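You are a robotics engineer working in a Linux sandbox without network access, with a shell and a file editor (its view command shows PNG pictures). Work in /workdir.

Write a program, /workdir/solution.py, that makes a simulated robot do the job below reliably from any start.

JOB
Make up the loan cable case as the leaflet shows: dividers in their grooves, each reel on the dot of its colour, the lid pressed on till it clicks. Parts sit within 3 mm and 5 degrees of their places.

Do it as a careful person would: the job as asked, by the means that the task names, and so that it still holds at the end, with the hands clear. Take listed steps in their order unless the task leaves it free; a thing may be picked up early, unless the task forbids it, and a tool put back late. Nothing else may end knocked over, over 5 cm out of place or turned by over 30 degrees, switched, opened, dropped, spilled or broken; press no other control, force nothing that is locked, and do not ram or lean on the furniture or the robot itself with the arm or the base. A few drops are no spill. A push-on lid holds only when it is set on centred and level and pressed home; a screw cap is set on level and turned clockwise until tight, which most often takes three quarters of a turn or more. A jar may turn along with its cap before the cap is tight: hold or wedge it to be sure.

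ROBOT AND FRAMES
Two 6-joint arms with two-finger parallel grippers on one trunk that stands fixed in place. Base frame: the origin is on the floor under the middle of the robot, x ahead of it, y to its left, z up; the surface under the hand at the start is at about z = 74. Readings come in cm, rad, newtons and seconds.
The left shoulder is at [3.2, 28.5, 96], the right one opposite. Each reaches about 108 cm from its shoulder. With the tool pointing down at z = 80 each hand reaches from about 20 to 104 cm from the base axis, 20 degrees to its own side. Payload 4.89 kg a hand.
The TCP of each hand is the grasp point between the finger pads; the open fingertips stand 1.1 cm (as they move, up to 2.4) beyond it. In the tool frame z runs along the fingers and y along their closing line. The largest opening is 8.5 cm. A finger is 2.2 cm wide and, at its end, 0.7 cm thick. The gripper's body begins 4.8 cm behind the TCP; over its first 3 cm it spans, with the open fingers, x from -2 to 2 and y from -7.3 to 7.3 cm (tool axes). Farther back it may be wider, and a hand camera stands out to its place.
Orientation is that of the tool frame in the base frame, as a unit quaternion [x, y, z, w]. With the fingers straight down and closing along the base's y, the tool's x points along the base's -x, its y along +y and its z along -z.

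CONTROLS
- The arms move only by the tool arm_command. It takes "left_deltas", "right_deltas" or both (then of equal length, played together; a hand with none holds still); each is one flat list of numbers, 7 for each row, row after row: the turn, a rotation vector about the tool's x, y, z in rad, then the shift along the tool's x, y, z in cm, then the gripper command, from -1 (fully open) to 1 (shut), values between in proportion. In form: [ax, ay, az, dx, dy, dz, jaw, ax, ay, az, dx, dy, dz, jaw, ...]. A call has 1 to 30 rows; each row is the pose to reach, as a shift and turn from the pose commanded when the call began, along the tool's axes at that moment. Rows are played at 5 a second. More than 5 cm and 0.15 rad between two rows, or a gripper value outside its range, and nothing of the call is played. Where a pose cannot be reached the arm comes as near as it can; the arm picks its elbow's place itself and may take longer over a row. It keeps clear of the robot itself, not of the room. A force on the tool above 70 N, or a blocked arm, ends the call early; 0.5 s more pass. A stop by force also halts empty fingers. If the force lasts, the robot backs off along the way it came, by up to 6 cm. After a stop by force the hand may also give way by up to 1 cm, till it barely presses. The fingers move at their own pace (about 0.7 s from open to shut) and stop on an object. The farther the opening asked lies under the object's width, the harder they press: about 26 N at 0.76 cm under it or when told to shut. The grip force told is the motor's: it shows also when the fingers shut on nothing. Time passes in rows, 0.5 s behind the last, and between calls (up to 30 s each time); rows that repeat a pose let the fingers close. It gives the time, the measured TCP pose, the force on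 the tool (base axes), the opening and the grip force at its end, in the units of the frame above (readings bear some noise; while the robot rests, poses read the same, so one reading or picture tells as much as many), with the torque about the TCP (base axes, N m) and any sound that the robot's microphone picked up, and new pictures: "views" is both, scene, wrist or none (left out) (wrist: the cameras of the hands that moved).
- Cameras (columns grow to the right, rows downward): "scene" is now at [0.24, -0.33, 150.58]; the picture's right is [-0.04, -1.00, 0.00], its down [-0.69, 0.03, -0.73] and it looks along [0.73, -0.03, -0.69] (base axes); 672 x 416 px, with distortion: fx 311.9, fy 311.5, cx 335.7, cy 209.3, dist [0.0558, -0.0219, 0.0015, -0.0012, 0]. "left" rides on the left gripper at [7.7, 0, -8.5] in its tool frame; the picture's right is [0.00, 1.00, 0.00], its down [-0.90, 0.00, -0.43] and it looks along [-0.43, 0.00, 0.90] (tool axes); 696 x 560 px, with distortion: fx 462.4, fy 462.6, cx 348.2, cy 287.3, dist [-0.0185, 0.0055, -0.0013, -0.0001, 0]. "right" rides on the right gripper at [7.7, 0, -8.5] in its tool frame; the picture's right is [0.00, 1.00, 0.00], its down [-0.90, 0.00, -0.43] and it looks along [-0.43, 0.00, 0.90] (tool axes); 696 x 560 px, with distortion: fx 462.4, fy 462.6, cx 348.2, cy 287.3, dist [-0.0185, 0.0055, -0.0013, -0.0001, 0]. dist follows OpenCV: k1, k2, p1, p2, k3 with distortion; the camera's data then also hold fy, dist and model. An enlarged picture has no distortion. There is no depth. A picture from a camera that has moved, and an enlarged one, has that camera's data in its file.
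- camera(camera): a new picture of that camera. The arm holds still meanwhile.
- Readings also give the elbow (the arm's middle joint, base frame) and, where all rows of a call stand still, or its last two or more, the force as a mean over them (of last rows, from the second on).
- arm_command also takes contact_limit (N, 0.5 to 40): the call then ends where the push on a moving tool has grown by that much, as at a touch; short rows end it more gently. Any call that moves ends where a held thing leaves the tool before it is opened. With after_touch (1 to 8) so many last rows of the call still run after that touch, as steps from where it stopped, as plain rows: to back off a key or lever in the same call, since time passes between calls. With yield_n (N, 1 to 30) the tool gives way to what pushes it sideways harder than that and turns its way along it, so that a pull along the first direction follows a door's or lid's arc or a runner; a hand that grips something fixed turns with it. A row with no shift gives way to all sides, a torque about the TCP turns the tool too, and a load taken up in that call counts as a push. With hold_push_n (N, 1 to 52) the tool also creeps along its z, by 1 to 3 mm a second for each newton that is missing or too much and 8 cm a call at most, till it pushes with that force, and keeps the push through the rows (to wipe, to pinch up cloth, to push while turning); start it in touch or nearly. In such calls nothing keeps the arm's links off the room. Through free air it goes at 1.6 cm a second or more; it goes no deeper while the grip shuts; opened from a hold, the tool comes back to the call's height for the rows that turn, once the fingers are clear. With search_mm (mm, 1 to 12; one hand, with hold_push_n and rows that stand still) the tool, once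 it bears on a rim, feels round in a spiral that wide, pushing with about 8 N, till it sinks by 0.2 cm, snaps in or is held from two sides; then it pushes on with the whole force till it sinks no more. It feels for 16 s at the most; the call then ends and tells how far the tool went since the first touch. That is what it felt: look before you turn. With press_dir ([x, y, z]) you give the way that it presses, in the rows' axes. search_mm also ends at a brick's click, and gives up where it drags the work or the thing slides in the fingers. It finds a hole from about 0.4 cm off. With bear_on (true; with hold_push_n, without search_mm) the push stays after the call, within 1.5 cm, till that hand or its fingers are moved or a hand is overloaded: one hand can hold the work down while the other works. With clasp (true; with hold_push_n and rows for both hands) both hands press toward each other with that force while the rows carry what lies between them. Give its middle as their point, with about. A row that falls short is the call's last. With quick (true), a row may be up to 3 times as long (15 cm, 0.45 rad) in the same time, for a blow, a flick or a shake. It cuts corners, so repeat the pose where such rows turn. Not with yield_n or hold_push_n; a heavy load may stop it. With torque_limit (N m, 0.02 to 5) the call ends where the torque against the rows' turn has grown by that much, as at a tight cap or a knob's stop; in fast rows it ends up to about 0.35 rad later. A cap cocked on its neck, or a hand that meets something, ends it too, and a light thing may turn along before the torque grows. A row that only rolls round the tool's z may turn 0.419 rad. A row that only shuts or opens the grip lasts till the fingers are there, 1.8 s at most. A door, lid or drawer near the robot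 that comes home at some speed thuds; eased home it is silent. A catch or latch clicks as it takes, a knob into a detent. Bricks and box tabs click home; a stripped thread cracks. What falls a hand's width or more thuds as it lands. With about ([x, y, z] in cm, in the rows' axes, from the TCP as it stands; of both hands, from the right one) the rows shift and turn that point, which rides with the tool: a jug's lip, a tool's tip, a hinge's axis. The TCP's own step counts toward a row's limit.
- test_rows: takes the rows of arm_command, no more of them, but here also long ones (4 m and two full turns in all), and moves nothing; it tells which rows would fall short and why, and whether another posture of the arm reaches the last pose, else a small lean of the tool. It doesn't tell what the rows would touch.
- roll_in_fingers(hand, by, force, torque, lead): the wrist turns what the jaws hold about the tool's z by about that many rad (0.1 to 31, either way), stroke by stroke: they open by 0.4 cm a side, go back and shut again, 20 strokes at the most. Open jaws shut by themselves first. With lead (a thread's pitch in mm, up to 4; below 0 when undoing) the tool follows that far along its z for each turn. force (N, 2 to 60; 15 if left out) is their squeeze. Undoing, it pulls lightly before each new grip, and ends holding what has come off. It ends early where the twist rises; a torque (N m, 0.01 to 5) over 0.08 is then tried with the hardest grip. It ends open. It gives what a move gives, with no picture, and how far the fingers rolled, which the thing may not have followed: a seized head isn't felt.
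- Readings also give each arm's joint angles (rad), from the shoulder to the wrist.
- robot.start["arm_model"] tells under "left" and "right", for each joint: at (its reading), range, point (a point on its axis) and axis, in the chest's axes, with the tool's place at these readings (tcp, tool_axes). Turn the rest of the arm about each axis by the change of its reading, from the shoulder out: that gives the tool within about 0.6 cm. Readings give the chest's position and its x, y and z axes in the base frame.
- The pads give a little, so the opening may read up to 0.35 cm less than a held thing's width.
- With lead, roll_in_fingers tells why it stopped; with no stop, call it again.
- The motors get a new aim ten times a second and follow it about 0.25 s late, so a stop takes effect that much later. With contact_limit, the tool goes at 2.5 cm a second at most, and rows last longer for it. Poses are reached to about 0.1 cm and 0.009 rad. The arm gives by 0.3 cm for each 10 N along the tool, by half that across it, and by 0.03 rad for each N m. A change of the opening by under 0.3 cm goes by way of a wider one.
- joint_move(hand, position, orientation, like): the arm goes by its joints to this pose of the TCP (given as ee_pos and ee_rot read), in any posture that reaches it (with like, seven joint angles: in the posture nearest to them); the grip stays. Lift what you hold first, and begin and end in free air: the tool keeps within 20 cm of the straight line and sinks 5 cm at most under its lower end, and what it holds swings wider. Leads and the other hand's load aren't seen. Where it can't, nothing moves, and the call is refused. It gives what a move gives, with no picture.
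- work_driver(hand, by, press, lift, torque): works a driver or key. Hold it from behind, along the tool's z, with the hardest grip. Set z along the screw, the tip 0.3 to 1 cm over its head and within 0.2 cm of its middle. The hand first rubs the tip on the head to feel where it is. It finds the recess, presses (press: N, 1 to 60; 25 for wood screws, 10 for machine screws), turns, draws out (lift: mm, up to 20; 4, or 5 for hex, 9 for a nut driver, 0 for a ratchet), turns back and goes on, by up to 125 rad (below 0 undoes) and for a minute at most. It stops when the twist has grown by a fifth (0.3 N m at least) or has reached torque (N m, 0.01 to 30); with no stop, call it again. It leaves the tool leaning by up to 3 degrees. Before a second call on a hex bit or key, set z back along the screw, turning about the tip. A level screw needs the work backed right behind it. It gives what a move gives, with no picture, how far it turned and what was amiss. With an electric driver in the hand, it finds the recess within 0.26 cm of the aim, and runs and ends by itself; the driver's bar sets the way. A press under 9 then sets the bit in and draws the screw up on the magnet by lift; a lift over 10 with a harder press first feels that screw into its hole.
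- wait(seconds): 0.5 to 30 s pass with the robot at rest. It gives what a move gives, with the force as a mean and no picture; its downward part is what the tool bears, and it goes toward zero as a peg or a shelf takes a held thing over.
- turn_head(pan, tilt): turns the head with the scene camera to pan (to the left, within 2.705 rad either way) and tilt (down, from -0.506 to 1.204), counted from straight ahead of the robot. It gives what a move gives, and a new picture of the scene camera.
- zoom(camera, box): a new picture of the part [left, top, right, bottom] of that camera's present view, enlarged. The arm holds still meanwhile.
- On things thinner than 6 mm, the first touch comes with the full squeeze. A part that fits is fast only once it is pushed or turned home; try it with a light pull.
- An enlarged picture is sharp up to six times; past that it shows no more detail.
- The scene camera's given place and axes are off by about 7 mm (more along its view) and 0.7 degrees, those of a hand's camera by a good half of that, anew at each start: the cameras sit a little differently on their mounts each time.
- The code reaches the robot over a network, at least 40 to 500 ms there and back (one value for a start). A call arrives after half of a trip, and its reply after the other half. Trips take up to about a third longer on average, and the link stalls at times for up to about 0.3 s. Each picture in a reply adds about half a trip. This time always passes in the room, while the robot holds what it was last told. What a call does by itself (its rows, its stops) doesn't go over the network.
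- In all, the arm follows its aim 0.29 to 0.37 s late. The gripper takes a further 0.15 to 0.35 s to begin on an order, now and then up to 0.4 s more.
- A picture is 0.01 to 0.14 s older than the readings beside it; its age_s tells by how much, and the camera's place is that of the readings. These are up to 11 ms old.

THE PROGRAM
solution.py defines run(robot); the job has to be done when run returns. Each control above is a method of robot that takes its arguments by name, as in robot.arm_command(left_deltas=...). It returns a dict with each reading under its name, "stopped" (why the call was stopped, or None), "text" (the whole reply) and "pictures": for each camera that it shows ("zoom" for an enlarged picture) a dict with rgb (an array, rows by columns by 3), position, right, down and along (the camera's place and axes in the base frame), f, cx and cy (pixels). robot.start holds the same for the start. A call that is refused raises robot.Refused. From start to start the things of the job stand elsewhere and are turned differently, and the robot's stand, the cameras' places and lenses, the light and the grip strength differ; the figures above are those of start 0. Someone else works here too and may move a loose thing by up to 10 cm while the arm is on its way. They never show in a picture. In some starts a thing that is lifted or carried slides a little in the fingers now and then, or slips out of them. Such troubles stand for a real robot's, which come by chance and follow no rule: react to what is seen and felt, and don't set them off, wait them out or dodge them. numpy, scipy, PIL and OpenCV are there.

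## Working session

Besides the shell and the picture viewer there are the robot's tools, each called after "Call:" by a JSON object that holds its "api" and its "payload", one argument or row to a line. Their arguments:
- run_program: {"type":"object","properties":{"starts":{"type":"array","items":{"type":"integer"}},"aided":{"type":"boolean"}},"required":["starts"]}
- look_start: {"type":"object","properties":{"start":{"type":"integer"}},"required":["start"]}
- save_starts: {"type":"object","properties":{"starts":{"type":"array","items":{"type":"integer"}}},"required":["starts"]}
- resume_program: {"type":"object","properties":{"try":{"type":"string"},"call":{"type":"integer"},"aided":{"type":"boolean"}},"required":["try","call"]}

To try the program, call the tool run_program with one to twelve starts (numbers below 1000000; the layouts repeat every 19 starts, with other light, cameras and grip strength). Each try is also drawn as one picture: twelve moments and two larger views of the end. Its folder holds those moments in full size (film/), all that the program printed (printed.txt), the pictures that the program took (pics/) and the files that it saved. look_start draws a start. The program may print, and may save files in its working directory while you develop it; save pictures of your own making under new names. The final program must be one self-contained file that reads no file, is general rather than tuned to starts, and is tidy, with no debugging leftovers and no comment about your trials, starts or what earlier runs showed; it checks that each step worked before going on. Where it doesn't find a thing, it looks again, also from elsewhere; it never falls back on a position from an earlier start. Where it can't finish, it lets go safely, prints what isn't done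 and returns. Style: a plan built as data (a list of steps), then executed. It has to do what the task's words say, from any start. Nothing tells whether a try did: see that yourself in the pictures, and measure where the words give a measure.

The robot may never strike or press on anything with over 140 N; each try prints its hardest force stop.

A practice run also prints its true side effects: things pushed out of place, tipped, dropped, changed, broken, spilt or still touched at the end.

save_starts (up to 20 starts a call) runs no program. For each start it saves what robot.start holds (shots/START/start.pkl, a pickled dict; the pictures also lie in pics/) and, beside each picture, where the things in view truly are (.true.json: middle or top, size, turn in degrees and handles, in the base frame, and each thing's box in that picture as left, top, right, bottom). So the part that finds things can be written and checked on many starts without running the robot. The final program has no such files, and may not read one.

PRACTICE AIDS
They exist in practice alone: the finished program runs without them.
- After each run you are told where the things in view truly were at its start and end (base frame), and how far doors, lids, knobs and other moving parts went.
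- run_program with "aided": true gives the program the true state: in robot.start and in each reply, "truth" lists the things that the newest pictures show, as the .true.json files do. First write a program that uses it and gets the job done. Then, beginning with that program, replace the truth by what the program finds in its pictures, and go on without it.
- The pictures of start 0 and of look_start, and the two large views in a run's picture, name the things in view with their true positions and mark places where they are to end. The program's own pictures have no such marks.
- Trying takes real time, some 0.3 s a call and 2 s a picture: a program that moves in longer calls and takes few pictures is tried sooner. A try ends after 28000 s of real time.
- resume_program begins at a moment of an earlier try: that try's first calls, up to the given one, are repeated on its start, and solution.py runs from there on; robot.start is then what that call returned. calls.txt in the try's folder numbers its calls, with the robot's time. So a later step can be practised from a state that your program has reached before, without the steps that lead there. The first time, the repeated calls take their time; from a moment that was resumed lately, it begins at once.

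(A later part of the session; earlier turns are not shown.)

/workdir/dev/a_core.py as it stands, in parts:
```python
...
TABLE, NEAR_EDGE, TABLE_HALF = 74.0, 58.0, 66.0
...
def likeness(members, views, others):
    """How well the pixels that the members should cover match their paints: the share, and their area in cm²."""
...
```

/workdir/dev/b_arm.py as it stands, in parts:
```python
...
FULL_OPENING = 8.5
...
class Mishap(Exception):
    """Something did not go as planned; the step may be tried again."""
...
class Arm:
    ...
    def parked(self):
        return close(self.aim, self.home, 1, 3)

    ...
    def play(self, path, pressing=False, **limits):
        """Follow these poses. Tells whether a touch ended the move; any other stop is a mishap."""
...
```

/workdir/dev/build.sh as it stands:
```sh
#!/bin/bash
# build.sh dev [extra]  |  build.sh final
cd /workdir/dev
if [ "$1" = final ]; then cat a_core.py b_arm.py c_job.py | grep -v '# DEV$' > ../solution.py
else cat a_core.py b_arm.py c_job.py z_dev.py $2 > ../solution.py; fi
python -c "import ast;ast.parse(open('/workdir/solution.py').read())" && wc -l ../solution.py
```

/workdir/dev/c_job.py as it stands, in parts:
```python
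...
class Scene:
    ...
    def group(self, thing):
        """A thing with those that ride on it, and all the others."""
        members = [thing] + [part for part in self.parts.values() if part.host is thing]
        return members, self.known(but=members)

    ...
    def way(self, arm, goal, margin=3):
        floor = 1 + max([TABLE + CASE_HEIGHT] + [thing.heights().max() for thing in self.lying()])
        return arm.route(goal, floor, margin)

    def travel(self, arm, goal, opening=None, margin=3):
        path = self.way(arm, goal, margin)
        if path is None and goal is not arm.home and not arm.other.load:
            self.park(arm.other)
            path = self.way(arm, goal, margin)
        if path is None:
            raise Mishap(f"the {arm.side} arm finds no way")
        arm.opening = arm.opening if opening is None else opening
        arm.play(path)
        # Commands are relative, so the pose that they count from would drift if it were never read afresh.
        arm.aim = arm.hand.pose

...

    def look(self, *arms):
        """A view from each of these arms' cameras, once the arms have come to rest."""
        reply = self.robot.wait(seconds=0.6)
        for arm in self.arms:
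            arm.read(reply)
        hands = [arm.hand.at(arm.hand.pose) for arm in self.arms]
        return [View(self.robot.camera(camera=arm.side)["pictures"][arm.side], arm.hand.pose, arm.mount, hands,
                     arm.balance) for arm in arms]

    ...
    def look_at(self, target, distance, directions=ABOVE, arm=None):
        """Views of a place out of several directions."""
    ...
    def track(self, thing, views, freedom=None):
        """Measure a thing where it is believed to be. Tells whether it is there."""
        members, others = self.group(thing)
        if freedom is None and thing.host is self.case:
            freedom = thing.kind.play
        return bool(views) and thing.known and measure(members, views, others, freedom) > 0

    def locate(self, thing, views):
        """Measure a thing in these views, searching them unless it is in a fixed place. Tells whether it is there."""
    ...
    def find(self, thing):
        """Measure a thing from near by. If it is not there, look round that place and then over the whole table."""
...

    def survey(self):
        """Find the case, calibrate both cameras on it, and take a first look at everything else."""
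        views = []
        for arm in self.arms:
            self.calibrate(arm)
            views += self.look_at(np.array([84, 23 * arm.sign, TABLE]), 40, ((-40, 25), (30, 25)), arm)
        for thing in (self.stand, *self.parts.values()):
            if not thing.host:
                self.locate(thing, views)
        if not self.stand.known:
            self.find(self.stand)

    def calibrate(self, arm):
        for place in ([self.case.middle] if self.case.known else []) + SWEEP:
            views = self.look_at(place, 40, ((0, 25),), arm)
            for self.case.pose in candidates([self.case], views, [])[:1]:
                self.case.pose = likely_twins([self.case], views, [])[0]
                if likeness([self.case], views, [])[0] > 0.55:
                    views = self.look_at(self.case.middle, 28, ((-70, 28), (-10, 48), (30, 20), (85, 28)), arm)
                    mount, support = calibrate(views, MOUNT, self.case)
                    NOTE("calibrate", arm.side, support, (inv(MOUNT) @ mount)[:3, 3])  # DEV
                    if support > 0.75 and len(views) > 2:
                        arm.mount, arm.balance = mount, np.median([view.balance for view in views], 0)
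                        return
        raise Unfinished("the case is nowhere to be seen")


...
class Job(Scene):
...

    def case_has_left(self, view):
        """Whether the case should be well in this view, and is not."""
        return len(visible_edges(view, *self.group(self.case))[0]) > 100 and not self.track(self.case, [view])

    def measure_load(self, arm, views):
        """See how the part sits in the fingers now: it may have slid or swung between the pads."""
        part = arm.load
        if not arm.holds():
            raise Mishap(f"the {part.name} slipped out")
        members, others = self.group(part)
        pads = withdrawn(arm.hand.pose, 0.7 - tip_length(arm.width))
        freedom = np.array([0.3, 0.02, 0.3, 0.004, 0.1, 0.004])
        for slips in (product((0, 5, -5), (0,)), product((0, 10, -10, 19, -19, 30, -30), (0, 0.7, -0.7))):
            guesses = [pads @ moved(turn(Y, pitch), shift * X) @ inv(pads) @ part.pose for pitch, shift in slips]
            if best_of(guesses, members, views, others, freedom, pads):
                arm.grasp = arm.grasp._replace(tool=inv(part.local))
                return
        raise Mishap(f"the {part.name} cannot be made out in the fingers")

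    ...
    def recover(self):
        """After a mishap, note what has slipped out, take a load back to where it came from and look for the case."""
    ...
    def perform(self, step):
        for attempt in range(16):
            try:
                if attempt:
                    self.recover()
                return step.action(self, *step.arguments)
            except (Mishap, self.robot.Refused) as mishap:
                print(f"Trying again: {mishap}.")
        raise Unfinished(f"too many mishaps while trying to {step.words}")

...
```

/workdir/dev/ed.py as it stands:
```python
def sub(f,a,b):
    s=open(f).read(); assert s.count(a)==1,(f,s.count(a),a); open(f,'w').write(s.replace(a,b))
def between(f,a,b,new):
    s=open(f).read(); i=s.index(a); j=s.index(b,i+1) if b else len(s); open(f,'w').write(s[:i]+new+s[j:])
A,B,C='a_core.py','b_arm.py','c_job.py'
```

```bash
cd /workdir/runs; for r in 48 51 53; do echo == $r; grep -n -B9 "took the case along" 024_start$r/out.txt >/dev/null; awk '/pick /{p=$0} /measure#.* case /{ if (last ~ /play#/ && prev ~ /w [0-9]/) c=$0; hist[++n]=$0} {prev=last; last=$0} /took the case along/{print p; for(i=n-3;i<=n;i++) print hist[i]; print}' 024_start$r/out.txt | cut -c1-170; done
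```

```text
== 48
 165.9   pick long divider left (np.float64(-5.542553633828986), array([-0.04, -0.  ,  0.  ])) [-3.3   1.54 -0.  ] (2.6, 3.6, np.float64(6.125000000000001), False)
 212.3   measure#94 case sup 0.08 n 93 share 0.24 bal 86.5 [78.88 -1.62 75.8 ] err [ 5.48 -3.82  0.  ] yaw 1.3 tilt 0.0/0
 212.3   measure#95 case sup 1.00 n 1001 share 0.35 bal 84.9 [73.43  2.29 75.8 ] err [0.03 0.09 0.  ] yaw -0.2 tilt 0.0/0
 212.3   measure#96 case sup 1.00 n 1001 share 0.95 bal 84.9 [73.43  2.29 75.8 ] err [0.03 0.09 0.  ] yaw -0.2 tilt 0.0/0
 229.0   measure#98 case sup 1.00 n 1072 share 0.94 bal 77.4 [73.39  2.24 75.8 ] err [-0.01  0.04  0.  ] yaw -0.0 tilt 0.0/0
 229.0 >> Trying again: the long divider took the case along.
== 51
1222.1   pick lid left (np.float64(-5.179143722244126), array([ 0.05,  0.06, -0.  ])) [-0.   -0.    2.89] (7.0, 8.5, 0.0, False)
1156.6   measure#444 case sup 0.80 n 1722 share 0.69 bal 168.8 [84.19 -2.56 75.8 ] err [-0.01 -0.06 -0.  ] yaw -0.7 tilt 0.0/0
1174.2   measure#446 case sup 0.95 n 3539 share 0.82 bal 246.2 [84.15 -2.51 75.8 ] err [-0.05 -0.01 -0.  ] yaw -0.7 tilt 0.0/0
1235.8   measure#463 case sup 0.99 n 109 share 0.19 bal 0.4 [84.17 -2.54 75.8 ] err [-0.03 -0.04 -0.  ] yaw -0.6 tilt 0.0/0
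1258.7   measure#464 case sup 0.95 n 1314 share 0.75 bal 78.0 [84.2  -2.52 75.8 ] err [-0.   -0.02 -0.  ] yaw -0.7 tilt 0.0/0
1258.7 >> Trying again: the lid took the case along.
1274.2   pick lid left (np.float64(-5.168417635495181), array([ 0.05,  0.05, -0.  ])) [-0.   -0.    2.89] (7.0, 8.5, 0.0, False)
1235.8   measure#463 case sup 0.99 n 109 share 0.19 bal 0.4 [84.17 -2.54 75.8 ] err [-0.03 -0.04 -0.  ] yaw -0.6 tilt 0.0/0
1258.7   measure#464 case sup 0.95 n 1314 share 0.75 bal 78.0 [84.2  -2.52 75.8 ] err [-0.   -0.02 -0.  ] yaw -0.7 tilt 0.0/0
1287.7   measure#469 case sup 0.95 n 105 share 0.16 bal 0.4 [84.2  -2.54 75.8 ] err [ 0.   -0.04 -0.  ] yaw -0.5 tilt 0.0/0
1310.0   measure#470 case sup 0.97 n 1354 share 0.74 bal 81.2 [84.18 -2.5  75.8 ] err [-0.02 -0.   -0.  ] yaw -0.8 tilt 0.0/0
1310.0 >> Trying again: the lid took the case along.
== 53
 188.1   pick long divider left (np.float64(-4.172444959741225), array([ 0.02,  0.  , -0.  ])) [5.5  0.   2.15] (0.3, 2.4, np.float64(2.7499999999999973), False)
 210.2   measure#141 case sup 0.20 n 53 share 0.50 bal 27.2 [81.75 -1.31 75.8 ] err [ 1.15 -0.81 -4.5 ] yaw 8.1 tilt 0.0/0
 233.9   measure#142 case sup 0.25 n 304 share 0.62 bal 86.1 [81.49 -1.28 75.8 ] err [ 0.99 -0.68  0.  ] yaw 7.2 tilt 0.0/0
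 233.9   measure#143 case sup 1.00 n 1232 share 0.38 bal 86.8 [80.49 -0.56 75.8 ] err [-0.01  0.04  0.  ] yaw -0.2 tilt 0.0/0
 233.9   measure#144 case sup 1.00 n 1232 share 0.96 bal 86.8 [80.49 -0.56 75.8 ] err [-0.01  0.04  0.  ] yaw -0.2 tilt 0.0/0
 233.9 >> Trying again: the long divider took the case along.
 254.8   pick long divider left (np.float64(-4.060444872912626), array([ 0.03, -0.  , -0.  ])) [-0.   -0.    2.15] (0.3, 2.4, np.float64(1.7763568394002505e-15), False)
 233.9   measure#143 case sup 1.00 n 1232 share 0.38 bal 86.8 [80.49 -0.56 75.8 ] err [-0.01  0.04  0.  ] yaw -0.2 tilt 0.0/0
 233.9   measure#144 case sup 1.00 n 1232 share 0.96 bal 86.8 [80.49 -0.56 75.8 ] err [-0.01  0.04  0.  ] yaw -0.2 tilt 0.0/0
 276.6   measure#190 case sup 0.50 n 91 share 0.39 bal 21.8 [80.98 -0.48 75.8 ] err [ 0.38 -0.08 -4.6 ] yaw 0.2 tilt 0.0/0
 300.6   measure#191 case sup 1.00 n 1232 share 0.97 bal 85.8 [80.66 -0.44 75.8 ] err [-0.04 -0.04  0.  ] yaw 0.2 tilt 0.0/0
 300.6 >> Trying again: the long divider took the case along.
 359.9   pick long divider left (np.float64(-2.6388618066911396), array([ 0.03, -0.  , -0.  ])) [ 2.2  -0.    2.15] (0.3, 2.4, np.float64(1.0999999999999979), False)
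 276.6   measure#190 case sup 0.50 n 91 share 0.39 bal 21.8 [80.98 -0.48 75.8 ] err [ 0.38 -0.08 -4.6 ] yaw 0.2 tilt 0.0/0
 300.6   measure#191 case sup 1.00 n 1232 share 0.97 bal 85.8 [80.66 -0.44 75.8 ] err [-0.04 -0.04  0.  ] yaw 0.2 tilt 0.0/0
 381.9   measure#280 case sup 0.16 n 27 share 0.35 bal 19.4 [80.72 -0.51 75.8 ] err [-0.08 -0.41 -4.6 ] yaw -4.1 tilt 0.0/1
 405.1   measure#281 case sup 1.00 n 1232 share 0.96 bal 86.2 [80.9  -0.05 75.8 ] err [-0.    0.05  0.  ] yaw 0.6 tilt 0.0/0
 405.1 >> Trying again: the long divider took the case along.
 466.3   pick long divider left (np.float64(-3.5735287806783362), array([ 0.02,  0.21, -0.  ])) [-0.15  0.    2.32] (0.3, 2.4, np.float64(1.5000000000000018), False)
 381.9   measure#280 case sup 0.16 n 27 share 0.35 bal 19.4 [80.72 -0.51 75.8 ] err [-0.08 -0.41 -4.6 ] yaw -4.1 tilt 0.0/1
 405.1   measure#281 case sup 1.00 n 1232 share 0.96 bal 86.2 [80.9  -0.05 75.8 ] err [-0.    0.05  0.  ] yaw 0.6 tilt 0.0/0
 487.8   measure#356 case sup 0.33 n 55 share 0.40 bal 20.3 [80.88 -0.38 75.8 ] err [ 0.18 -0.88 -4.6 ] yaw 0.6 tilt 0.0/0
 511.4   measure#357 case sup 1.00 n 1232 share 0.97 bal 85.7 [80.69  0.4  75.8 ] err [-0.01  0.    0.  ] yaw 0.5 tilt 0.0/0
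 511.4 >> Trying again: the long divider took the case along.
 531.7   pick long divider left (np.float64(-3.503974196577973), array([0.03, 0.  , 0.  ])) [-6.6  -0.    2.15] (0.3, 2.4, np.float64(3.3000000000000007), False)
 487.8   measure#356 case sup 0.33 n 55 share 0.40 bal 20.3 [80.88 -0.38 75.8 ] err [ 0.18 -0.88 -4.6 ] yaw 0.6 tilt 0.0/0
 511.4   measure#357 case sup 1.00 n 1232 share 0.97 bal 85.7 [80.69  0.4  75.8 ] err [-0.01  0.    0.  ] yaw 0.5 tilt 0.0/0
 553.3   measure#402 case sup 0.20 n 42 share 0.43 bal 28.1 [80.65  0.33 75.8 ] err [-0.15 -0.17 -4.6 ] yaw 0.1 tilt 0.0/1
 574.1   measure#403 case sup 1.00 n 1232 share 0.95 bal 85.0 [80.78  0.45 75.8 ] err [-0.02 -0.05  0.  ] yaw 0.2 tilt 0.0/0
 574.1 >> Trying again: the long divider took the case along.
```

```bash
cd /workdir/runs; awk '$1>=277 && $1<=640' 024_start51/out.txt | grep -v "measure#" | cut -c1-175 | grep -v "play#.* w 8\.[45]" | head -130
```

```text
 277.1     play#138 l 20  [77.7  10.58 82.75] yaw -57 [ 1. -0.] e [-0.09  0.03 -0.02] 0.2 w 0.29 F [-0.6, -0.5, 0.3]  
 277.1 INJECT first short divider row 16 dist 2.3
 283.1     play#139 l 20  [81.36 -3.9  82.24] yaw -171 [0. 0.] e [-0.45  1.74 -0.02] 13.5 w 0.02 F [-0.4, 0.9, 0.0]  
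 283.1 >> Trying again: the left arm stopped short: it could not follow.
 286.2     play#141 l 3  [81.36 -3.9  82.25] yaw -171 [0. 0.] e [0.   0.   0.01] 0.0 w 1.6 F [0.8, -0.2, -0.4]  
 287.6     play#142 l 3  [81.24 -3.91 86.26] yaw -171 [0. 0.] e [-0.11  0.01  0.02] 0.0 w 1.6 F [0.4, 0.5, 0.8]  
 310.4   SEARCH#160 first short divider True [37, 38, 39]
 310.4   LOCATE first short divider True err [ 0.02 -0.01  0.04] yaw 0.0 tilt 91.9/91
 310.4   pick first short divider right (np.float64(8.10786757774067), array([0.03, 0.09, 0.  ])) [ 2.2   1.54 -0.  ] (2.6, 3.6, np.float64(5.849999999999999), False)
 317.2     play#154 r 10  [82.18 -3.87 83.36] yaw 8 [2. 5.] e [ 0.04  0.08 -0.09] 0.2 w 3.6 F [-0.2, 0.2, -0.7]  
 320.0     play#157 r 2  [81.95 -4.14 81.57] yaw 8 [2. 5.] e [-0.03 -0.1   0.07] 0.3 w 3.6 F [-0.2, 0.4, 0.6]  
 322.4     play#158 r 8 {'contact_limit': 3} [81.69 -4.17 79.05] yaw 8 [2. 5.] e [-0.09 -0.02  0.04] 0.3 w 3.6 F [-0.1, -0.3, 0.8]  
 324.2     play#159 r 3  [81.72 -4.16 79.06] yaw 8 [2. 5.] e [-0.06 -0.01  0.05] 0.1 w 2.61 F [-0.3, -0.3, 0.2]  
 325.7     play#160 r 4  [81.88 -3.99 83.65] yaw 8 [2. 5.] e [0.1  0.16 0.04] 0.1 w 2.61 F [-0.4, 0.0, -0.9]  
 330.7     play#163 r 12  [72.55 -2.03 84.11] yaw 25 [-45.  -0.] e [ 0.13 -0.06 -0.01] 0.1 w 2.61 F [0.1, 0.1, 0.1]  
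 335.4     play#164 l 16  [66.   22.95 93.87] yaw -78 [-22.   0.] e [-0.12 -0.07 -0.17] 0.4 w 2.45 F [0.1, 0.3, -0.2]  
 339.4     play#165 l 16  [73.84  7.89 90.02] yaw -155 [-45.   0.] e [-0.11 -0.01 -0.16] 0.2 w 2.45 F [0.2, 0.4, 0.9]  
 343.0     play#169 l 4  [75.69  4.28 86.24] yaw -155 [-45.  -0.] e [-0.04 -0.07 -0.01] 0.1 w 2.45 F [-1.1, -0.9, -0.7]  
 345.3     play#170 l 8 {'contact_limit': 3} [76.4   2.83 84.45] yaw -155 [-45.  -0.] e [-0.07  0.08 -0.04] 0.1 w 2.45 F [-0.6, 0.0, 0.1]  
 347.3     play#171 l 3  [76.41  2.82 84.47] yaw -155 [-45.  -0.] e [-0.06  0.07 -0.02] 0.1 w 0.34 F [0.3, -0.2, 1.1]  
 348.9     play#172 r 3  [72.54 -1.99 84.08] yaw 25 [-45.  -0.] e [-0.01  0.04 -0.03] 0.1 w 3.89 F [0.6, -0.5, 0.1]  
 350.9     play#173 r 6  [74.84 -7.04 89.86] yaw 25 [-45.  -0.] e [-0.09  0.11  0.08] 0.1 w 3.89 F [0.6, 0.0, 0.2]  
 359.0     play#175 l 16  [78.56 -1.6  83.43] yaw -78 [-22.  -0.] e [-0.12 -0.07  0.02] 0.2 w 0.27 F [-0.3, 0.4, 0.2]  
 362.8     play#176 l 15  [80.77 -5.51 82.35] yaw -5 [-0.  0.] e [ 0.03  0.01 -0.05] 0.4 w 0.27 F [-0.4, 0.4, -1.1]  
 371.9     play#181 l 8  [80.71 -5.67 81.48] yaw -5 [ 0. -1.] e [ 0.   -0.1  -0.03] 0.6 w 0.27 F [0.3, 0.2, 0.1]  
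 371.9   settle [ 0.01  0.1  -0.03] [-0.39  0.41  0.01]
 374.4     play#182 l 9  [80.58 -5.46 81.57] yaw -5 [-0. -1.] e [-0.12  0.01  0.03] 0.3 w 0.27 F [-0.1, 0.1, -0.6]  
 374.4   settle [-0.13 -0.09  0.06] [ 0.15 -0.42 -0.23]
 377.0     play#183 l 9  [80.77 -5.51 81.46] yaw -5 [-0. -1.] e [-0.05  0.06 -0.02] 0.3 w 0.27 F [0.3, 0.1, -0.6]  
 377.0   settle [ 0.06 -0.06 -0.05] [0.18 0.27 0.23]
 378.4     play#184 l 3 {'contact_limit': 5} [80.79 -5.5  80.62] yaw -5 [-0. -2.] e [-0.03  0.07  0.14] 0.7 w 0.27 F [-0.4, -0.3, 1.7]  
 379.6   STAGE first short divider 2.6 [0.15 0.11 0.21] [ 0.2  -1.88  0.4 ]
 382.8     play#188 l 10 {'contact_limit': 5} [80.75 -5.55 78.57] yaw -5 [-0. -2.] e [-0.07  0.02  1.29] 0.6 w 0.27 F [-0.1, 1.1, 1.2] stopped in row 8 (left hand): the force 
 384.1   STAGE first short divider 0 [0.01 0.07 1.53] [ -0.04 -13.35   0.46]
 384.1 >> The first short divider caught on its way in; lifting it again.
 386.2     play#192 l 3  [80.75 -5.57 82.33] yaw -5 [ 0. -1.] e [-0.07 -0.    0.06] 0.3 w 0.27 F [0.9, 0.1, 0.9]  
 387.5 >> Trying again: the first short divider has shifted in the fingers.
 390.5     play#197 l 1  [80.75 -5.58 82.34] yaw -5 [ 0. -1.] e [-0.07 -0.01  0.07] 0.3 w 0.27 F [-0.2, 0.0, -0.3]  
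 394.5     play#198 l 16  [75.86  0.23 82.53] yaw -83 [-24.  -1.] e [-0.08 -0.04 -0.02] 0.5 w 0.27 F [0.6, -1.2, 1.0]  
 398.2     play#199 l 15  [71.25  5.74 81.06] yaw -155 [-45.  -0.] e [-0.13  0.02 -0.15] 0.2 w 0.27 F [0.1, -0.1, 0.1]  
 407.6   LOCATE case True err [-0.05  0.02 -0.  ] yaw 0.1 tilt 0.0/0
 415.0     play#207 l 14  [86.93 -6.09 82.22] yaw 175 [-0. 12.] e [ 0.08 -0.07 -0.04] 0.4 w 0.27 F [-0.6, -0.7, 0.0]  
 424.0     play#212 l 8  [86.78 -5.96 81.46] yaw 175 [ 0. 13.] e [-0.03  0.08  0.03] 0.4 w 0.27 F [-0.1, 0.3, -0.8]  
 424.0   settle [0.03 0.07 0.04] [-0.18  0.13 -0.33]
 426.6     play#213 l 9  [86.76 -6.07 81.5 ] yaw 176 [ 0. 13.] e [-0.08  0.03  0.1 ] 0.6 w 0.27 F [-0.1, 0.9, 0.4]  
 426.6   settle [ 0.03 -0.04  0.08] [-0.37  0.02  0.22]
 429.1     play#214 l 9  [86.93 -6.04 81.42] yaw 175 [-0. 13.] e [0.05 0.03 0.08] 0.4 w 0.27 F [-0.3, 1.0, -0.2]  
 429.1   settle [-0.11  0.01 -0.04] [ 0.49 -0.14 -0.26]
 430.6     play#215 l 3 {'contact_limit': 5} [86.88 -6.08 80.91] yaw 175 [-0. 13.] e [-0.   -0.01  0.61] 0.4 w 0.27 F [-0.9, 0.4, 0.9] stopped in row 3 (left hand): the force 
 431.9   STAGE first short divider 2.6 [-0.13 -0.01  0.5 ] [ 0.32  0.84 -0.37]
 431.9 >> The first short divider caught on its way in; lifting it again.
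 433.6     play#219 l 1  [86.88 -6.07 82.24] yaw 175 [-0. 13.] e [-0.    0.   -0.03] 0.4 w 0.27 F [1.0, 0.2, 0.1]  
 438.0     play#223 l 8  [86.76 -5.95 81.41] yaw 175 [-0. 12.] e [-0.03  0.11 -0.  ] 0.3 w 0.27 F [0.5, 0.1, 0.3]  
 438.0   settle [0.04 0.11 0.01] [ 0.03  0.07 -0.29]
 440.6     play#224 l 9  [86.78 -6.12 81.36] yaw 175 [ 0. 12.] e [-0.03  0.05 -0.05] 0.3 w 0.27 F [0.1, -0.2, -0.1]  
 440.6   settle [ 0.01 -0.06 -0.05] [-0.24 -0.17  0.02]
 443.2     play#225 l 9  [86.87 -6.05 81.52] yaw 175 [ 0. 12.] e [0.05 0.07 0.06] 0.5 w 0.27 F [-0.2, 0.9, -0.6]  
 443.2   settle [-0.1   0.02  0.09] [-0.24 -0.04  0.03]
 444.7     play#226 l 4 {'contact_limit': 5} [86.72 -6.07 80.39] yaw 175 [ 0. 12.] e [-0.1   0.05  0.09] 0.6 w 0.27 F [0.4, -0.2, 2.0]  
 446.0   STAGE first short divider 2.6 [0.1  0.02 0.23] [-0.41 -3.12  0.01]
 446.0 >> The first short divider caught on its way in; lifting it again.
 447.9     play#230 l 2  [86.8  -6.05 82.12] yaw 175 [ 0. 12.] e [-0.02  0.07 -0.  ] 0.5 w 0.27 F [0.6, 0.9, 0.8]  
 452.3     play#234 l 8  [86.74 -5.93 81.47] yaw 175 [ 0. 15.] e [0.03 0.1  0.08] 0.4 w 0.27 F [0.8, 0.6, -0.4]  
 452.3   settle [-0.04  0.1   0.07] [-0.37 -0.19 -0.15]
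 454.9     play#235 l 9  [86.62 -6.1  81.41] yaw 175 [-0. 15.] e [-0.07  0.02  0.08] 0.3 w 0.27 F [0.4, -0.5, 0.0]  
 454.9   settle [ 0.08 -0.08  0.04] [0.08 0.15 0.03]
 457.5     play#236 l 9  [86.68 -5.96 81.35] yaw 175 [-0. 15.] e [-0.1   0.09  0.04] 0.2 w 0.27 F [0.4, -0.6, -0.4]  
 457.5   settle [ 0.05  0.07 -0.03] [ 0.08 -0.1   0.02]
 458.9     play#237 l 3 {'contact_limit': 5} [86.75 -6.06 80.3 ] yaw 175 [-0. 15.] e [-0.03 -0.01 -0.  ] 0.2 w 0.27 F [0.3, -0.5, 0.2]  
 460.1   STAGE first short divider 2.6 [-0.08 -0.   -0.05] [ 0.04 -0.06 -0.11]
 462.9     play#241 l 9 {'contact_limit': 5} [86.75 -5.97 78.94] yaw 175 [-0. 15.] e [-0.03  0.08  1.68] 0.2 w 0.27 F [-0.1, 0.0, 0.7] stopped in row 7 (left hand): the force 
 464.2   STAGE first short divider 0 [-0.03 -0.06  1.35] [-0.02 -2.11 -0.16]
 464.2 >> The first short divider caught on its way in; lifting it again.
 466.3     play#245 l 3  [86.76 -5.96 82.15] yaw 175 [-0. 15.] e [-0.02  0.09 -0.04] 0.2 w 0.27 F [-0.1, 0.2, 0.6]  
 466.3 >> Trying again: the first short divider does not go in.
 468.6     play#247 l 1  [86.76 -5.98 82.19] yaw 175 [-0. 15.] e [-0.02  0.07  0.  ] 0.2 w 0.27 F [0.3, 0.0, -0.6]  
 472.2     play#248 l 14  [71.49  5.91 81.29] yaw -156 [-45.   0.] e [0.11 0.19 0.08] 0.5 w 0.27 F [0.9, 0.3, 0.3]  
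 481.2   LOCATE case True err [-0.    0.03 -0.  ] yaw 0.0 tilt 0.0/0
 488.6     play#256 l 14  [86.54 -6.02 82.06] yaw 175 [-0. 17.] e [-0.09  0.01 -0.17] 0.3 w 0.27 F [0.4, -0.6, -0.2]  
 497.3     play#261 l 8  [86.63 -6.01 81.35] yaw 175 [-0. 17.] e [ 0.11 -0.02  0.02] 0.1 w 0.27 F [-0.3, -0.2, 0.1]  
 497.3   settle [-0.12 -0.01 -0.01] [-0.04 -0.04 -0.  ]
 499.9     play#262 l 9  [86.51 -6.05 81.38] yaw 175 [-0. 17.] e [ 0.1  -0.08  0.07] 0.2 w 0.27 F [-1.0, 0.6, 0.1]  
 499.9   settle [-0.01 -0.06  0.05] [-0.15  0.08 -0.02]
 502.5     play#263 l 9  [86.47 -5.91 81.35] yaw 176 [-0. 17.] e [0.05 0.01 0.09] 0.3 w 0.27 F [0.0, 0.5, -0.5]  
 502.5   settle [0.04 0.08 0.04] [-0.05  0.19  0.11]
 504.0     play#264 l 4 {'contact_limit': 5} [86.41 -5.86 80.42] yaw 176 [-0. 17.] e [-0.01  0.06  0.23] 0.6 w 0.27 F [0.4, -0.6, 2.6]  
 505.3   STAGE first short divider 2.6 [ 0.13 -0.14  0.28] [-0.05 -3.05  0.07]
 505.3 >> The first short divider caught on its way in; lifting it again.
 507.2     play#268 l 2  [86.49 -5.88 82.03] yaw 176 [-0. 17.] e [0.07 0.04 0.08] 0.3 w 0.27 F [-0.3, 0.0, 0.0]  
 511.6     play#272 l 8  [86.51 -5.98 81.4 ] yaw 176 [-1. 19.] e [0.05 0.   0.06] 0.2 w 0.27 F [0.0, 0.5, 0.3]  
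 511.6   settle [-0.07  0.01  0.04] [ 0.12  0.1  -0.02]
 514.1     play#273 l 9  [86.48 -5.95 81.31] yaw 176 [-1. 19.] e [0.07 0.03 0.03] 0.2 w 0.27 F [0.1, -0.4, 0.9]  
 514.1   settle [-0.01  0.03 -0.03] [ 0.01  0.1  -0.04]
 515.5     play#274 l 3 {'contact_limit': 5} [86.46 -5.94 80.3 ] yaw 176 [-1. 19.] e [0.05 0.04 0.04] 0.2 w 0.27 F [0.4, 0.1, -0.3]  
 516.8   STAGE first short divider 2.6 [-0.01 -0.06  0.03] [-0.04 -0.09  0.06]
 519.6     play#278 l 9 {'contact_limit': 5} [86.52 -5.97 78.9 ] yaw 176 [-1. 19.] e [0.11 0.01 1.76] 0.2 w 0.27 F [0.2, 0.8, 0.6] stopped in row 7 (left hand): the force on t
 520.9   STAGE first short divider 0 [ 0.03 -0.03  1.31] [-0.11 -1.1   0.09]
 520.9 >> The first short divider caught on its way in; lifting it again.
 523.0     play#282 l 3  [86.47 -5.96 82.13] yaw 176 [-1. 19.] e [ 0.06  0.02 -0.01] 0.2 w 0.27 F [-0.1, 0.4, 0.1]  
 527.4     play#286 l 8  [86.33 -6.01 81.23] yaw 176 [-1. 21.] e [-0.03 -0.   -0.05] 0.3 w 0.27 F [-0.1, 0.4, 0.0]  
 527.4   settle [ 0.04 -0.01 -0.03] [-0.13 -0.    0.22]
 528.8     play#287 l 3 {'contact_limit': 5} [86.4  -6.01 80.25] yaw 176 [-0. 21.] e [ 0.04 -0.   -0.02] 0.3 w 0.27 F [0.4, 0.3, 0.5]  
 530.0   STAGE first short divider 2.6 [-0.07  0.02  0.02] [-0.18 -0.63  0.28]
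 532.8     play#291 l 9 {'contact_limit': 5} [86.42 -6.04 78.79] yaw 176 [-0. 21.] e [ 0.06 -0.03  1.61] 0.3 w 0.27 F [-0.1, 0.0, 0.7] stopped in row 7 (left hand): the force 
 534.1   STAGE first short divider 0 [ 0.02 -0.04  1.35] [-0.12 -1.93  0.09]
 534.1 >> The first short divider caught on its way in; lifting it again.
 536.2     play#295 l 3  [86.47 -6.06 82.1 ] yaw 176 [-0. 21.] e [ 0.11 -0.05  0.08] 0.3 w 0.27 F [0.1, 0.1, 0.3]  
 536.2 >> Trying again: the first short divider does not go in.
 538.5     play#297 l 1  [86.47 -6.06 82.1 ] yaw 176 [-1. 21.] e [ 0.11 -0.05  0.08] 0.3 w 0.27 F [-0.4, 0.0, -0.4]  
 542.0     play#298 l 14  [71.45  5.5  81.45] yaw -155 [-45.  -0.] e [ 0.07 -0.22  0.24] 0.3 w 0.27 F [0.5, 0.8, -0.6]  
 545.5     play#299 l 16 {'contact_limit': 4} [71.39  5.92 77.25] yaw -155 [-45.  -0.] e [0.01 0.2  1.24] 0.0 w 0.27 F [0.2, -0.3, 0.4] stopped in row 14 (left hand): the forc
 547.3     play#300 l 3  [71.38  5.81 77.23] yaw -155 [-45.  -0.] e [-0.02  0.14 -0.01] 0.0 w 1.59 F [0.4, -0.2, 0.6]  
 548.7     play#301 l 3  [70.19  8.37 80.02] yaw -155 [-45.  -0.] e [-0.04  0.13 -0.05] 0.1 w 1.59 F [1.5, 0.6, -0.4]  
 566.5   LOCATE case True err [-0.01 -0.06 -0.  ] yaw 0.1 tilt 0.0/0
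 585.5   SEARCH#289 first short divider True [88, 89, 90]
 585.5   LOCATE first short divider True err [-0.05 -0.04  0.05] yaw 0.4 tilt 90.0/90
 585.5   pick first short divider left (np.float64(6.365707517482026), array([-0.  ,  0.26, -0.  ])) [ 0.17  2.45 -0.  ] (2.6, 3.6, np.float64(7.875000000000001), True)
 593.3     play#320 l 14  [69.83  4.66 80.87] yaw 6 [-0. 15.] e [-0.05  0.05 -0.08] 0.3 w 3.66 F [0.0, -0.4, 0.2]  
 596.0     play#323 l 2  [69.33  4.6  79.3 ] yaw 6 [ 0. 15.] e [-0.06  0.06  0.17] 0.3 w 3.66 F [0.2, -0.5, 1.0]  
 598.6     play#324 l 9 {'contact_limit': 3} [68.63  4.45 76.51] yaw 6 [ 0. 15.] e [-0.02 -0.01  0.13] 0.3 w 3.66 F [-0.1, -0.3, 0.3]  
 600.4     play#325 l 3  [68.65  4.5  76.58] yaw 6 [ 0. 15.] e [-0.    0.04  0.2 ] 0.1 w 2.58 F [0.5, 1.2, 3.2]  
 601.9     play#326 l 4  [68.72  4.5  80.93] yaw 6 [ 0. 15.] e [ 0.07  0.04 -0.05] 0.2 w 2.58 F [-0.7, -0.7, -0.4]  
 604.7     play#327 l 10  [73.49  1.61 84.63] yaw 0 [45.  0.] e [0.01 0.02 0.04] 0.3 w 2.58 F [-0.3, 0.0, 0.2]  
 608.5     play#328 r 11  [69.79 -7.86 89.18] yaw 15 [-43. -11.] e [ 0.04  0.12 -0.19] 0.4 w 2.35 F [0.0, 0.1, 0.0]  
 612.0     play#332 r 4  [70.   -4.14 85.46] yaw 15 [-43. -11.] e [0.22 0.02 0.03] 0.2 w 2.35 F [0.2, 0.0, -0.7]  
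 614.4     play#333 r 8 {'contact_limit': 3} [70.01 -2.43 83.64] yaw 15 [-43. -11.] e [ 0.23 -0.03 -0.01] 0.2 w 2.35 F [0.4, 0.2, 0.7]  
 616.4     play#334 r 3  [69.99 -2.4  83.67] yaw 15 [-43. -12.] e [0.21 0.   0.02] 0.3 w 0.33 F [-1.2, 0.4, 0.1]  
 618.2     play#335 l 3  [73.49  1.6  84.6 ] yaw 0 [45.  0.] e [ 0.   -0.01 -0.03] 0.0 w 3.89 F [-0.1, -0.3, -0.3]  
 620.1     play#336 l 6  [73.57  7.19 90.18] yaw 0 [45.  0.] e [ 0.07 -0.1  -0.08] 0.0 w 3.89 F [-0.1, 0.4, -0.1]  
 626.9     play#338 r 12  [79.68 -5.61 82.45] yaw -5 [-0. -0.] e [ 0.06 -0.09  0.09] 0.3 w 0.26 F [-0.1, -0.2, 0.2]  
```

```bash
cd /workdir/dev; cp a_core.py b_arm.py c_job.py bak/; cat > /tmp/e.py <<'E'
from ed import *
between(C,'    def travel(self','    def look(self, *arms)','''    def follow(self, arm, path, opening):
        if path is None:
            raise Mishap(f"the {arm.side} arm finds no way")
        arm.opening = arm.opening if opening is None else opening
        arm.play(path)
        # Commands are relative, so the pose that they count from would drift if it were never read afresh.
        arm.aim = arm.hand.pose

    def travel(self, arm, goal, opening=None, margin=3):
        """Take an arm to a goal. If the other one is idle and in the way, it goes home first."""
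        path, other = self.way(arm, goal, margin), arm.other
        if path is None and not other.load and not other.parked():
            self.follow(other, self.way(other, other.home, 0), FULL_OPENING)
            path = self.way(arm, goal, margin)
        self.follow(arm, path, opening)

    def park(self, arm):
        if not arm.parked():
            self.travel(arm, arm.home, FULL_OPENING, margin=0)

''')
between(C,'    def survey(self):','    def calibrate(self, arm)','''    def take_stock(self):
        """Look over both halves of the table and note where the stand and the loose parts are."""
        views = [view for arm in self.arms
                 for view in self.look_at(np.array([84, 23 * arm.sign, TABLE]), 40, ((-40, 25), (30, 25)), arm)]
        for thing in (self.stand, *self.parts.values()):
            if not thing.host:
                self.locate(thing, views)

    def survey(self):
        """Find the case, calibrate both cameras on it, and take a first look at everything else."""
        for arm in reversed(self.arms):
            self.calibrate(arm)
        self.take_stock()
        if not self.stand.known:
            self.find(self.stand)

''')
between(C,'    def case_has_left(self','    def measure_load','''    def case_has_left(self, view):
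        """Whether a good part of the case should be in this view, and is not."""
        members, others = self.group(self.case)
        return likeness(members, [view], others)[1] > 8 and not self.track(self.case, [view])

''')
sub(C,'''                if attempt:
                    self.recover()
''','''                if attempt:
                    self.recover()
                if attempt % 3 == 2 and not any(arm.load for arm in self.arms):
                    self.take_stock()
''')
E
PYTHONPATH=. python /tmp/e.py; grep -n "play#" /workdir/runs/024_start49/out.txt | awk '$2>405 && $2<420' | cut -c1-120;  grep -n "play#" /workdir/runs/024_start51/out.txt | awk '$2>1195 && $2<1215' | cut -c1-120; head -60 /workdir/runs/024_start43/out.txt | grep -v "measure#" | cut -c1-150
```

```text
361: 406.8     play#207 l 1  [85.3  -9.43 78.  ] yaw -24 [ -0. -12.] e [ 0.04 -0.01  0.13] 0.3 w 0.29 F [0.9, -0.4, 1.8]
362: 408.7     play#208 l 3  [85.28 -9.41 77.91] yaw -24 [ -0. -12.] e [0.02 0.01 0.04] 0.3 w 1.57 F [-1.3, -0.5, 0.1]  
363: 410.1     play#209 l 3  [84.53 -9.11 81.79] yaw -24 [ -0. -12.] e [ 0.05 -0.04  0.01] 0.3 w 1.57 F [0.0, -0.8, -0.1
367: 416.2     play#213 r 16  [ 57.97 -37.9   97.82] yaw -0 [-0. -0.] e [-0.03  0.1  -0.18] 0.5 w 8.49 F [0.0, 0.3, -0.6
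   2.0     play#1 r 5  [ 58.01 -38.19  98.1 ] yaw -0 [ 0. -0.] e [ 0.01 -0.19  0.1 ] 0.1 w 8.54 F [-0.2, 0.3, -1.0]  
   4.4     play#2 l 8  [ 71.16   2.6  103.49] yaw -29 [0. 2.] e [-0.31  0.06 -0.02] 0.3 w 8.54 F [0.5, 0.1, 0.4]  
   9.8     play#5 l 13  [84.23  2.41 93.82] yaw -95 [-1. -3.] e [ 0.4  -0.04  0.11] 0.5 w 8.54 F [-0.4, 0.6, -0.9]  
  14.8     play#8 l 14  [76.53  4.7  91.79] yaw -36 [  0. -22.] e [-0.08  0.02  0.02] 0.2 w 8.54 F [0.4, 0.2, 0.0]  
  19.4     play#11 l 11  [80.74 -0.36 93.75] yaw 0 [ 0. -3.] e [-0.03 -0.03  0.05] 0.2 w 8.54 F [0.5, -0.5, -0.1]  
  24.1     play#14 l 12  [82.11 -3.13 93.59] yaw 62 [-0. -4.] e [ 0.02  0.   -0.05] 0.2 w 8.54 F [0.3, -0.3, -0.4]  
  25.3   calibrate left 0.99185667752443 [ 0.01  0.11 -0.46]
  30.3     play#17 l 19  [ 79.76  27.9  103.32] yaw -50 [-0. -1.] e [-0.07  0.05  0.04] 0.3 w 8.54 F [1.2, 0.5, -0.4]  
  35.2     play#20 l 13  [ 78.25  20.61 103.2 ] yaw 22 [ 0. -1.] e [ 0.24 -0.02 -0.07] 0.1 w 8.54 F [-0.2, 0.0, -0.1]  
  39.3     play#23 l 9  [57.71 37.88 98.07] yaw 0 [0. 0.] e [-0.29 -0.12  0.07] 0.5 w 8.54 F [-0.2, 0.0, -0.2]  
  42.8     play#24 r 13  [ 78.54  -3.19 104.91] yaw 30 [-0.  0.] e [-0.15  0.24 -0.26] 0.4 w 8.54 F [0.2, 0.1, -0.4]  
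  47.7     play#27 r 12  [84.2  -2.57 93.84] yaw 96 [-0. -1.] e [ 0.24 -0.09  0.06] 0.2 w 8.54 F [-0.3, -0.3, 0.4]  
  53.0     play#30 r 14  [76.78 -5.95 91.59] yaw 39 [ -0. -24.] e [-0.04 -0.01  0.04] 0.5 w 8.54 F [0.6, -1.4, -0.5]  
  57.7     play#33 r 12  [81.4  -0.07 93.75] yaw -4 [ 0. -1.] e [ 0.    0.01 -0.02] 0.3 w 8.54 F [-0.2, 0.3, 0.2]  
  62.2     play#36 r 11  [82.63  1.9  93.62] yaw -61 [ 0. -2.] e [ 0.08 -0.   -0.13] 0.3 w 8.54 F [-0.5, 0.0, -0.3]  
  63.5   calibrate right 0.9983766233766234 [-0.3   0.17 -1.09]
  68.7     play#39 r 20  [ 81.17 -27.15 103.79] yaw 56 [0. 2.] e [-0.16 -0.09  0.22] 0.4 w 8.54 F [0.2, -0.2, -0.5]  
  73.6     play#42 r 13  [ 79.1  -21.45 103.46] yaw -16 [0. 2.] e [ 0.06  0.1  -0.06] 0.4 w 8.54 F [0.0, -1.4, 0.0]  
  74.8   SEARCH#2 stand True [5, 6, 12, 13]
  74.8   LOCATE stand True err [-0.01  0.11  0.  ] yaw -0.1 tilt 0.0/0
  74.8   SEARCH#15 white reel True [5, 6, 12, 13]
  74.8   LOCATE white reel True err [-0.03 -0.07  0.05] yaw 0.1 tilt 0.0/0
  74.8   SEARCH#23 green reel True [5, 6, 12, 13]
  74.8   LOCATE green reel True err [0.02 0.01 0.05] yaw 3.1 tilt 0.0/0
  74.8   SEARCH#31 yellow reel True [5, 6, 12, 13]
  74.8   LOCATE yellow reel True err [-0.01 -0.09  0.05] yaw 1.2 tilt 0.0/0
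```

```bash
cd /workdir/dev; cat > /tmp/e.py <<'E'
from ed import *
sub(C,"for arm in reversed(self.arms):","for arm in self.arms:")
E
PYTHONPATH=. python /tmp/e.py; grep -n "play#\|INJECT" /workdir/runs/024_start51/out.txt | awk -F: '{print $2}' | awk '$1>1195 && $1<1225' | cut -c1-120
```

```text
1195.2     play#644 l 2  [91.83 27.68 79.53] yaw -7 [-0. -0.] e [-0.    0.06  0.13] 0.2 w 8.53 F [0.4, 0.6, 0.6]  
1197.6     play#645 l 8 {'contact_limit'
1199.9     play#646 l 3  [91.89 27.68 77.06] yaw -7 [-0. -0.] e [0.05 0.06 0.16] 0.3 w 6.98 F [0.4, -0.4, -1.2]  
1201.5     play#647 l 4  [91.72 27.66 81.71] yaw -7 [-0. -0.] e [-0.12  0.04  0.21] 0.3 w 6.98 F [0.4, 0.1, -1.7]  
1201.5 INJECT lid row 10 dist 7.2
1206.5     play#648 l 15  [85.77  4.46 84.9 ] yaw -5 [0. 0.] e [ 1.57  6.98 -0.7 ] 0.5 w 0.0 F [0.5, -0.3, -0.2]  
1210.2     play#650 l 3  [85.77  4.46 84.9 ] yaw -5 [0. 0.] e [0. 0. 0.] 0.0 w 8.38 F [-0.3, 0.4, -0.8]  
1211.5     play#651 l 3  [85.91  4.67 88.82] yaw -5 [ 0. -0.] e [ 0.12  0.21 -0.08] 0.3 w 8.38 F [-0.1, -0.6, -0.3]  
1214.7     play#652 l 12  [85.26  6.22 96.76] yaw -70 [-0.  2.] e [ 0.12  0.19 -0.02] 0.5 w 8.38 F [0.6, 0.6, -0.7]  
1220.8     play#655 l 19  [83.98  3.93 96.78] yaw 15 [0. 2.] e [-0.09 -0.09  0.01] 0.3 w 8.38 F [-0.2, -0.5, 0.6]  
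```

```bash
cd /workdir/dev; python mk_resume.py 024_start43:105:2 024_start49:209:3 024_start51:651:11 && ./build.sh dev x_resume.py
```

```text
1734 ../solution.py
```

Call:
{"api": "resume_program", "payload": {
  "try": "024_start43",
  "call": 105,
  "aided": true
}}

```text
start 43: the program ran to its end; ended at 280 s after 42 calls; force stops 0; side effects: none; picture: runs/025_start43/film.png
truly, at the start (base frame, cm): loan cable case middle [83.9, -0.5, 75.8], turned -64.0 degrees; yellow cable reel middle [70.9, -31.2, 75.4], turned -142.0 degrees; green cable reel middle [81.8, -18.3, 75.4], turned -61.0 degrees; white cable reel middle [68.7, -19.6, 75.4], turned 66.0 degrees; blue cable reel middle [95.5, -33.2, 75.4], turned 127.0 degrees; orange cable reel middle [96.5, -17.6, 75.4], turned -93.0 degrees; red cable reel middle [83.9, -32.6, 75.4], turned -47.0 degrees; long divider middle [76.5, 24.7, 76.5], turned -84.0 degrees; short divider middle [67.5, 23.8, 76.5], turned -84.0 degrees; short divider middle [72.0, 24.2, 76.5], turned -84.0 degrees; clear case lid middle [90.1, 25.9, 75.3], turned -101.0 degrees; divider stand middle [72.0, 24.2, 75.0], turned -84.0 degrees
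truly, at the end (base frame, cm): loan cable case middle [83.9, -0.4, 75.8], turned -64.0 degrees; yellow cable reel middle [70.9, -31.2, 75.4], turned -142.0 degrees; green cable reel middle [81.8, -18.3, 75.4], turned -61.0 degrees; white cable reel middle [68.7, -19.6, 75.4], turned 66.0 degrees; blue cable reel middle [95.5, -33.2, 75.4], turned 127.0 degrees; orange cable reel middle [96.5, -17.6, 75.4], turned -93.0 degrees; red cable reel middle [83.9, -32.6, 75.4], turned -47.0 degrees; long divider middle [83.9, -0.4, 75.7], turned -64.0 degrees; short divider middle [67.6, 23.8, 76.5], turned -84.0 degrees; short divider middle [85.4, -3.4, 75.7], turned -154.0 degrees; clear case lid middle [90.1, 25.9, 75.3], turned -101.0 degrees; divider stand middle [72.0, 24.3, 75.0], turned -84.0 degrees
END t=280 calls=42 pics=12 cpu=2
```

Call:
{"api": "resume_program", "payload": {
  "try": "024_start49",
  "call": 209,
  "aided": true
}}

```text
start 49: the program ran to its end; ended at 661 s after 110 calls; force stops 0; side effects: none; picture: runs/026_start49/film.png
truly, at the start (base frame, cm): loan cable case middle [85.1, 1.6, 75.8], turned -122.0 degrees; yellow cable reel middle [69.6, -34.2, 75.4], turned -149.0 degrees; green cable reel middle [81.8, -19.5, 75.4], turned -45.0 degrees; white cable reel middle [70.5, -23.5, 75.4], turned 66.0 degrees; blue cable reel middle [93.3, -35.1, 75.4], turned 128.0 degrees; orange cable reel middle [93.0, -23.0, 75.4], turned -157.0 degrees; red cable reel middle [82.4, -33.4, 75.4], turned -54.0 degrees; long divider middle [79.2, 28.8, 76.5], turned -74.0 degrees; short divider middle [70.6, 26.2, 76.5], turned -74.0 degrees; short divider middle [74.9, 27.5, 76.5], turned -74.0 degrees;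 clear case lid middle [92.6, 29.8, 75.3], turned -85.0 degrees; divider stand middle [74.9, 27.5, 75.0], turned -74.0 degrees
truly, at the end (base frame, cm): loan cable case middle [88.8, -7.4, 75.8], turned -114.0 degrees; yellow cable reel middle [69.6, -34.2, 75.4], turned -149.0 degrees; green cable reel middle [81.8, -19.5, 75.4], turned -45.0 degrees; white cable reel middle [70.5, -23.5, 75.4], turned 66.0 degrees; blue cable reel middle [93.3, -35.1, 75.4], turned 128.0 degrees; orange cable reel middle [93.0, -23.0, 75.4], turned -157.0 degrees; red cable reel middle [82.4, -33.4, 75.4], turned -54.0 degrees; long divider middle [88.8, -7.3, 75.7], turned 66.0 degrees; short divider middle [87.4, -10.4, 75.7], turned -24.0 degrees; short divider middle [90.2, -4.3, 75.7], turned 156.0 degrees; clear case lid middle [92.6, 29.8, 75.3], turned -85.0 degrees; divider stand middle [73.3, 40.8, 75.0], turned -73.0 degrees
430 Trying again: there is no way to grasp the second short divider.
497 Trying again: the second short divider is no longer where it was.
END t=661 calls=110 pics=31 cpu=38
```

Call:
{"api": "resume_program", "payload": {
  "try": "024_start51",
  "call": 651,
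  "aided": true
}}

```text
start 51: the program ran to its end; ended at 1275 s after 35 calls; force stops 0; side effects: none; picture: runs/027_start51/film.png
truly, at the start (base frame, cm): loan cable case middle [84.3, -2.4, 75.8], turned -95.0 degrees; yellow cable reel middle [70.3, -32.2, 75.4], turned -141.0 degrees; green cable reel middle [81.8, -20.4, 75.4], turned -48.0 degrees; white cable reel middle [71.0, -22.7, 75.4], turned 18.0 degrees; blue cable reel middle [91.3, -31.0, 75.4], turned 111.0 degrees; orange cable reel middle [92.2, -21.2, 75.4], turned -149.0 degrees; red cable reel middle [79.8, -32.5, 75.4], turned -19.0 degrees; long divider middle [77.3, 23.3, 76.5], turned -108.0 degrees; short divider middle [68.8, 26.1, 76.5], turned -108.0 degrees; short divider middle [73.1, 24.7, 76.5], turned -108.0 degrees; clear case lid middle [91.8, 27.6, 75.3], turned -96.0 degrees; divider stand middle [73.1, 24.7, 75.0], turned -108.0 degrees
truly, at the end (base frame, cm): loan cable case middle [84.2, -2.5, 75.8], turned -94.0 degrees; yellow cable reel middle [88.0, 3.8, 75.8], turned -95.0 degrees; green cable reel middle [87.5, -2.8, 75.8], turned -96.0 degrees; white cable reel middle [87.0, -9.4, 75.8], turned -93.0 degrees; blue cable reel middle [81.5, 4.3, 75.8], turned -95.0 degrees; orange cable reel middle [80.9, -2.2, 75.8], turned -95.0 degrees; red cable reel middle [80.4, -8.9, 75.8], turned -95.0 degrees; long divider middle [84.2, -2.5, 75.7], turned 86.0 degrees; short divider middle [84.4, 0.8, 75.7], turned 176.0 degrees; short divider middle [83.9, -5.8, 75.7], turned -4.0 degrees; clear case lid middle [84.2, -2.5, 78.2], turned -94.0 degrees; divider stand middle [73.4, 24.5, 75.0], turned -109.0 degrees
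END t=1275 calls=35 pics=6 cpu=3
```

```bash
cd /workdir/dev; ./build.sh final; awk 'length>120{print FILENAME": "FNR": "length}' ../solution.py; grep -n "NOTE\|_tb\|DEV\|open(" ../solution.py; python -m pyflakes ../solution.py 2>&1 | head; cat final_err.py
```

```text
1631 ../solution.py
python3.13: No module named pyflakes
# final_err.py RUNGLOB : last measured (and true) pose of each part relative to its seat
from tl import *
G=load('a_core'); globals().update(G)
for d in sorted(glob.glob('/workdir/runs/'+sys.argv[1])):
    D=pickle.load(open(d+'/recs.pkl','rb')); print('==',d.split('/')[-1]); hist={}
    for k,r in enumerate(D['recs']):
        n=r['members'][0]['name']
        if r['kind']!='measure' or not r['merit'] or 'reel' not in n: continue
        C=[o for o in r['others'] if o['name']=='case'][0]['pose']
        E=inv(C@pose((*cell(n.split()[0]),FLOOR)))@r['result'][0]; p=apply(E,np.array([0,0,1.3]))-(0,0,1.3)
        if norm(p)<1:
            s='(%.2f %.2f %.2f|%.1f)'%(*p,bearing(E[:,0]))
            T={t['name']:t for t in r['truth']}
            if T:
                c,t=T['loan cable case'],T[n.replace(' ',' cable ')]
                q=apply(inv(moved(turn(Z,c['yaw']),c['centre'])),np.array(t['centre']))[:2]-cell(n.split()[0]); s+=' true(%.2f %.2f|%.0f)'%(*q,wrap(t['yaw']-c['yaw']))
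            hist.setdefault(n,[]).append(s)
    for n,h in hist.items(): print('  %-12s'%n,'  '.join(h[:3]))
```

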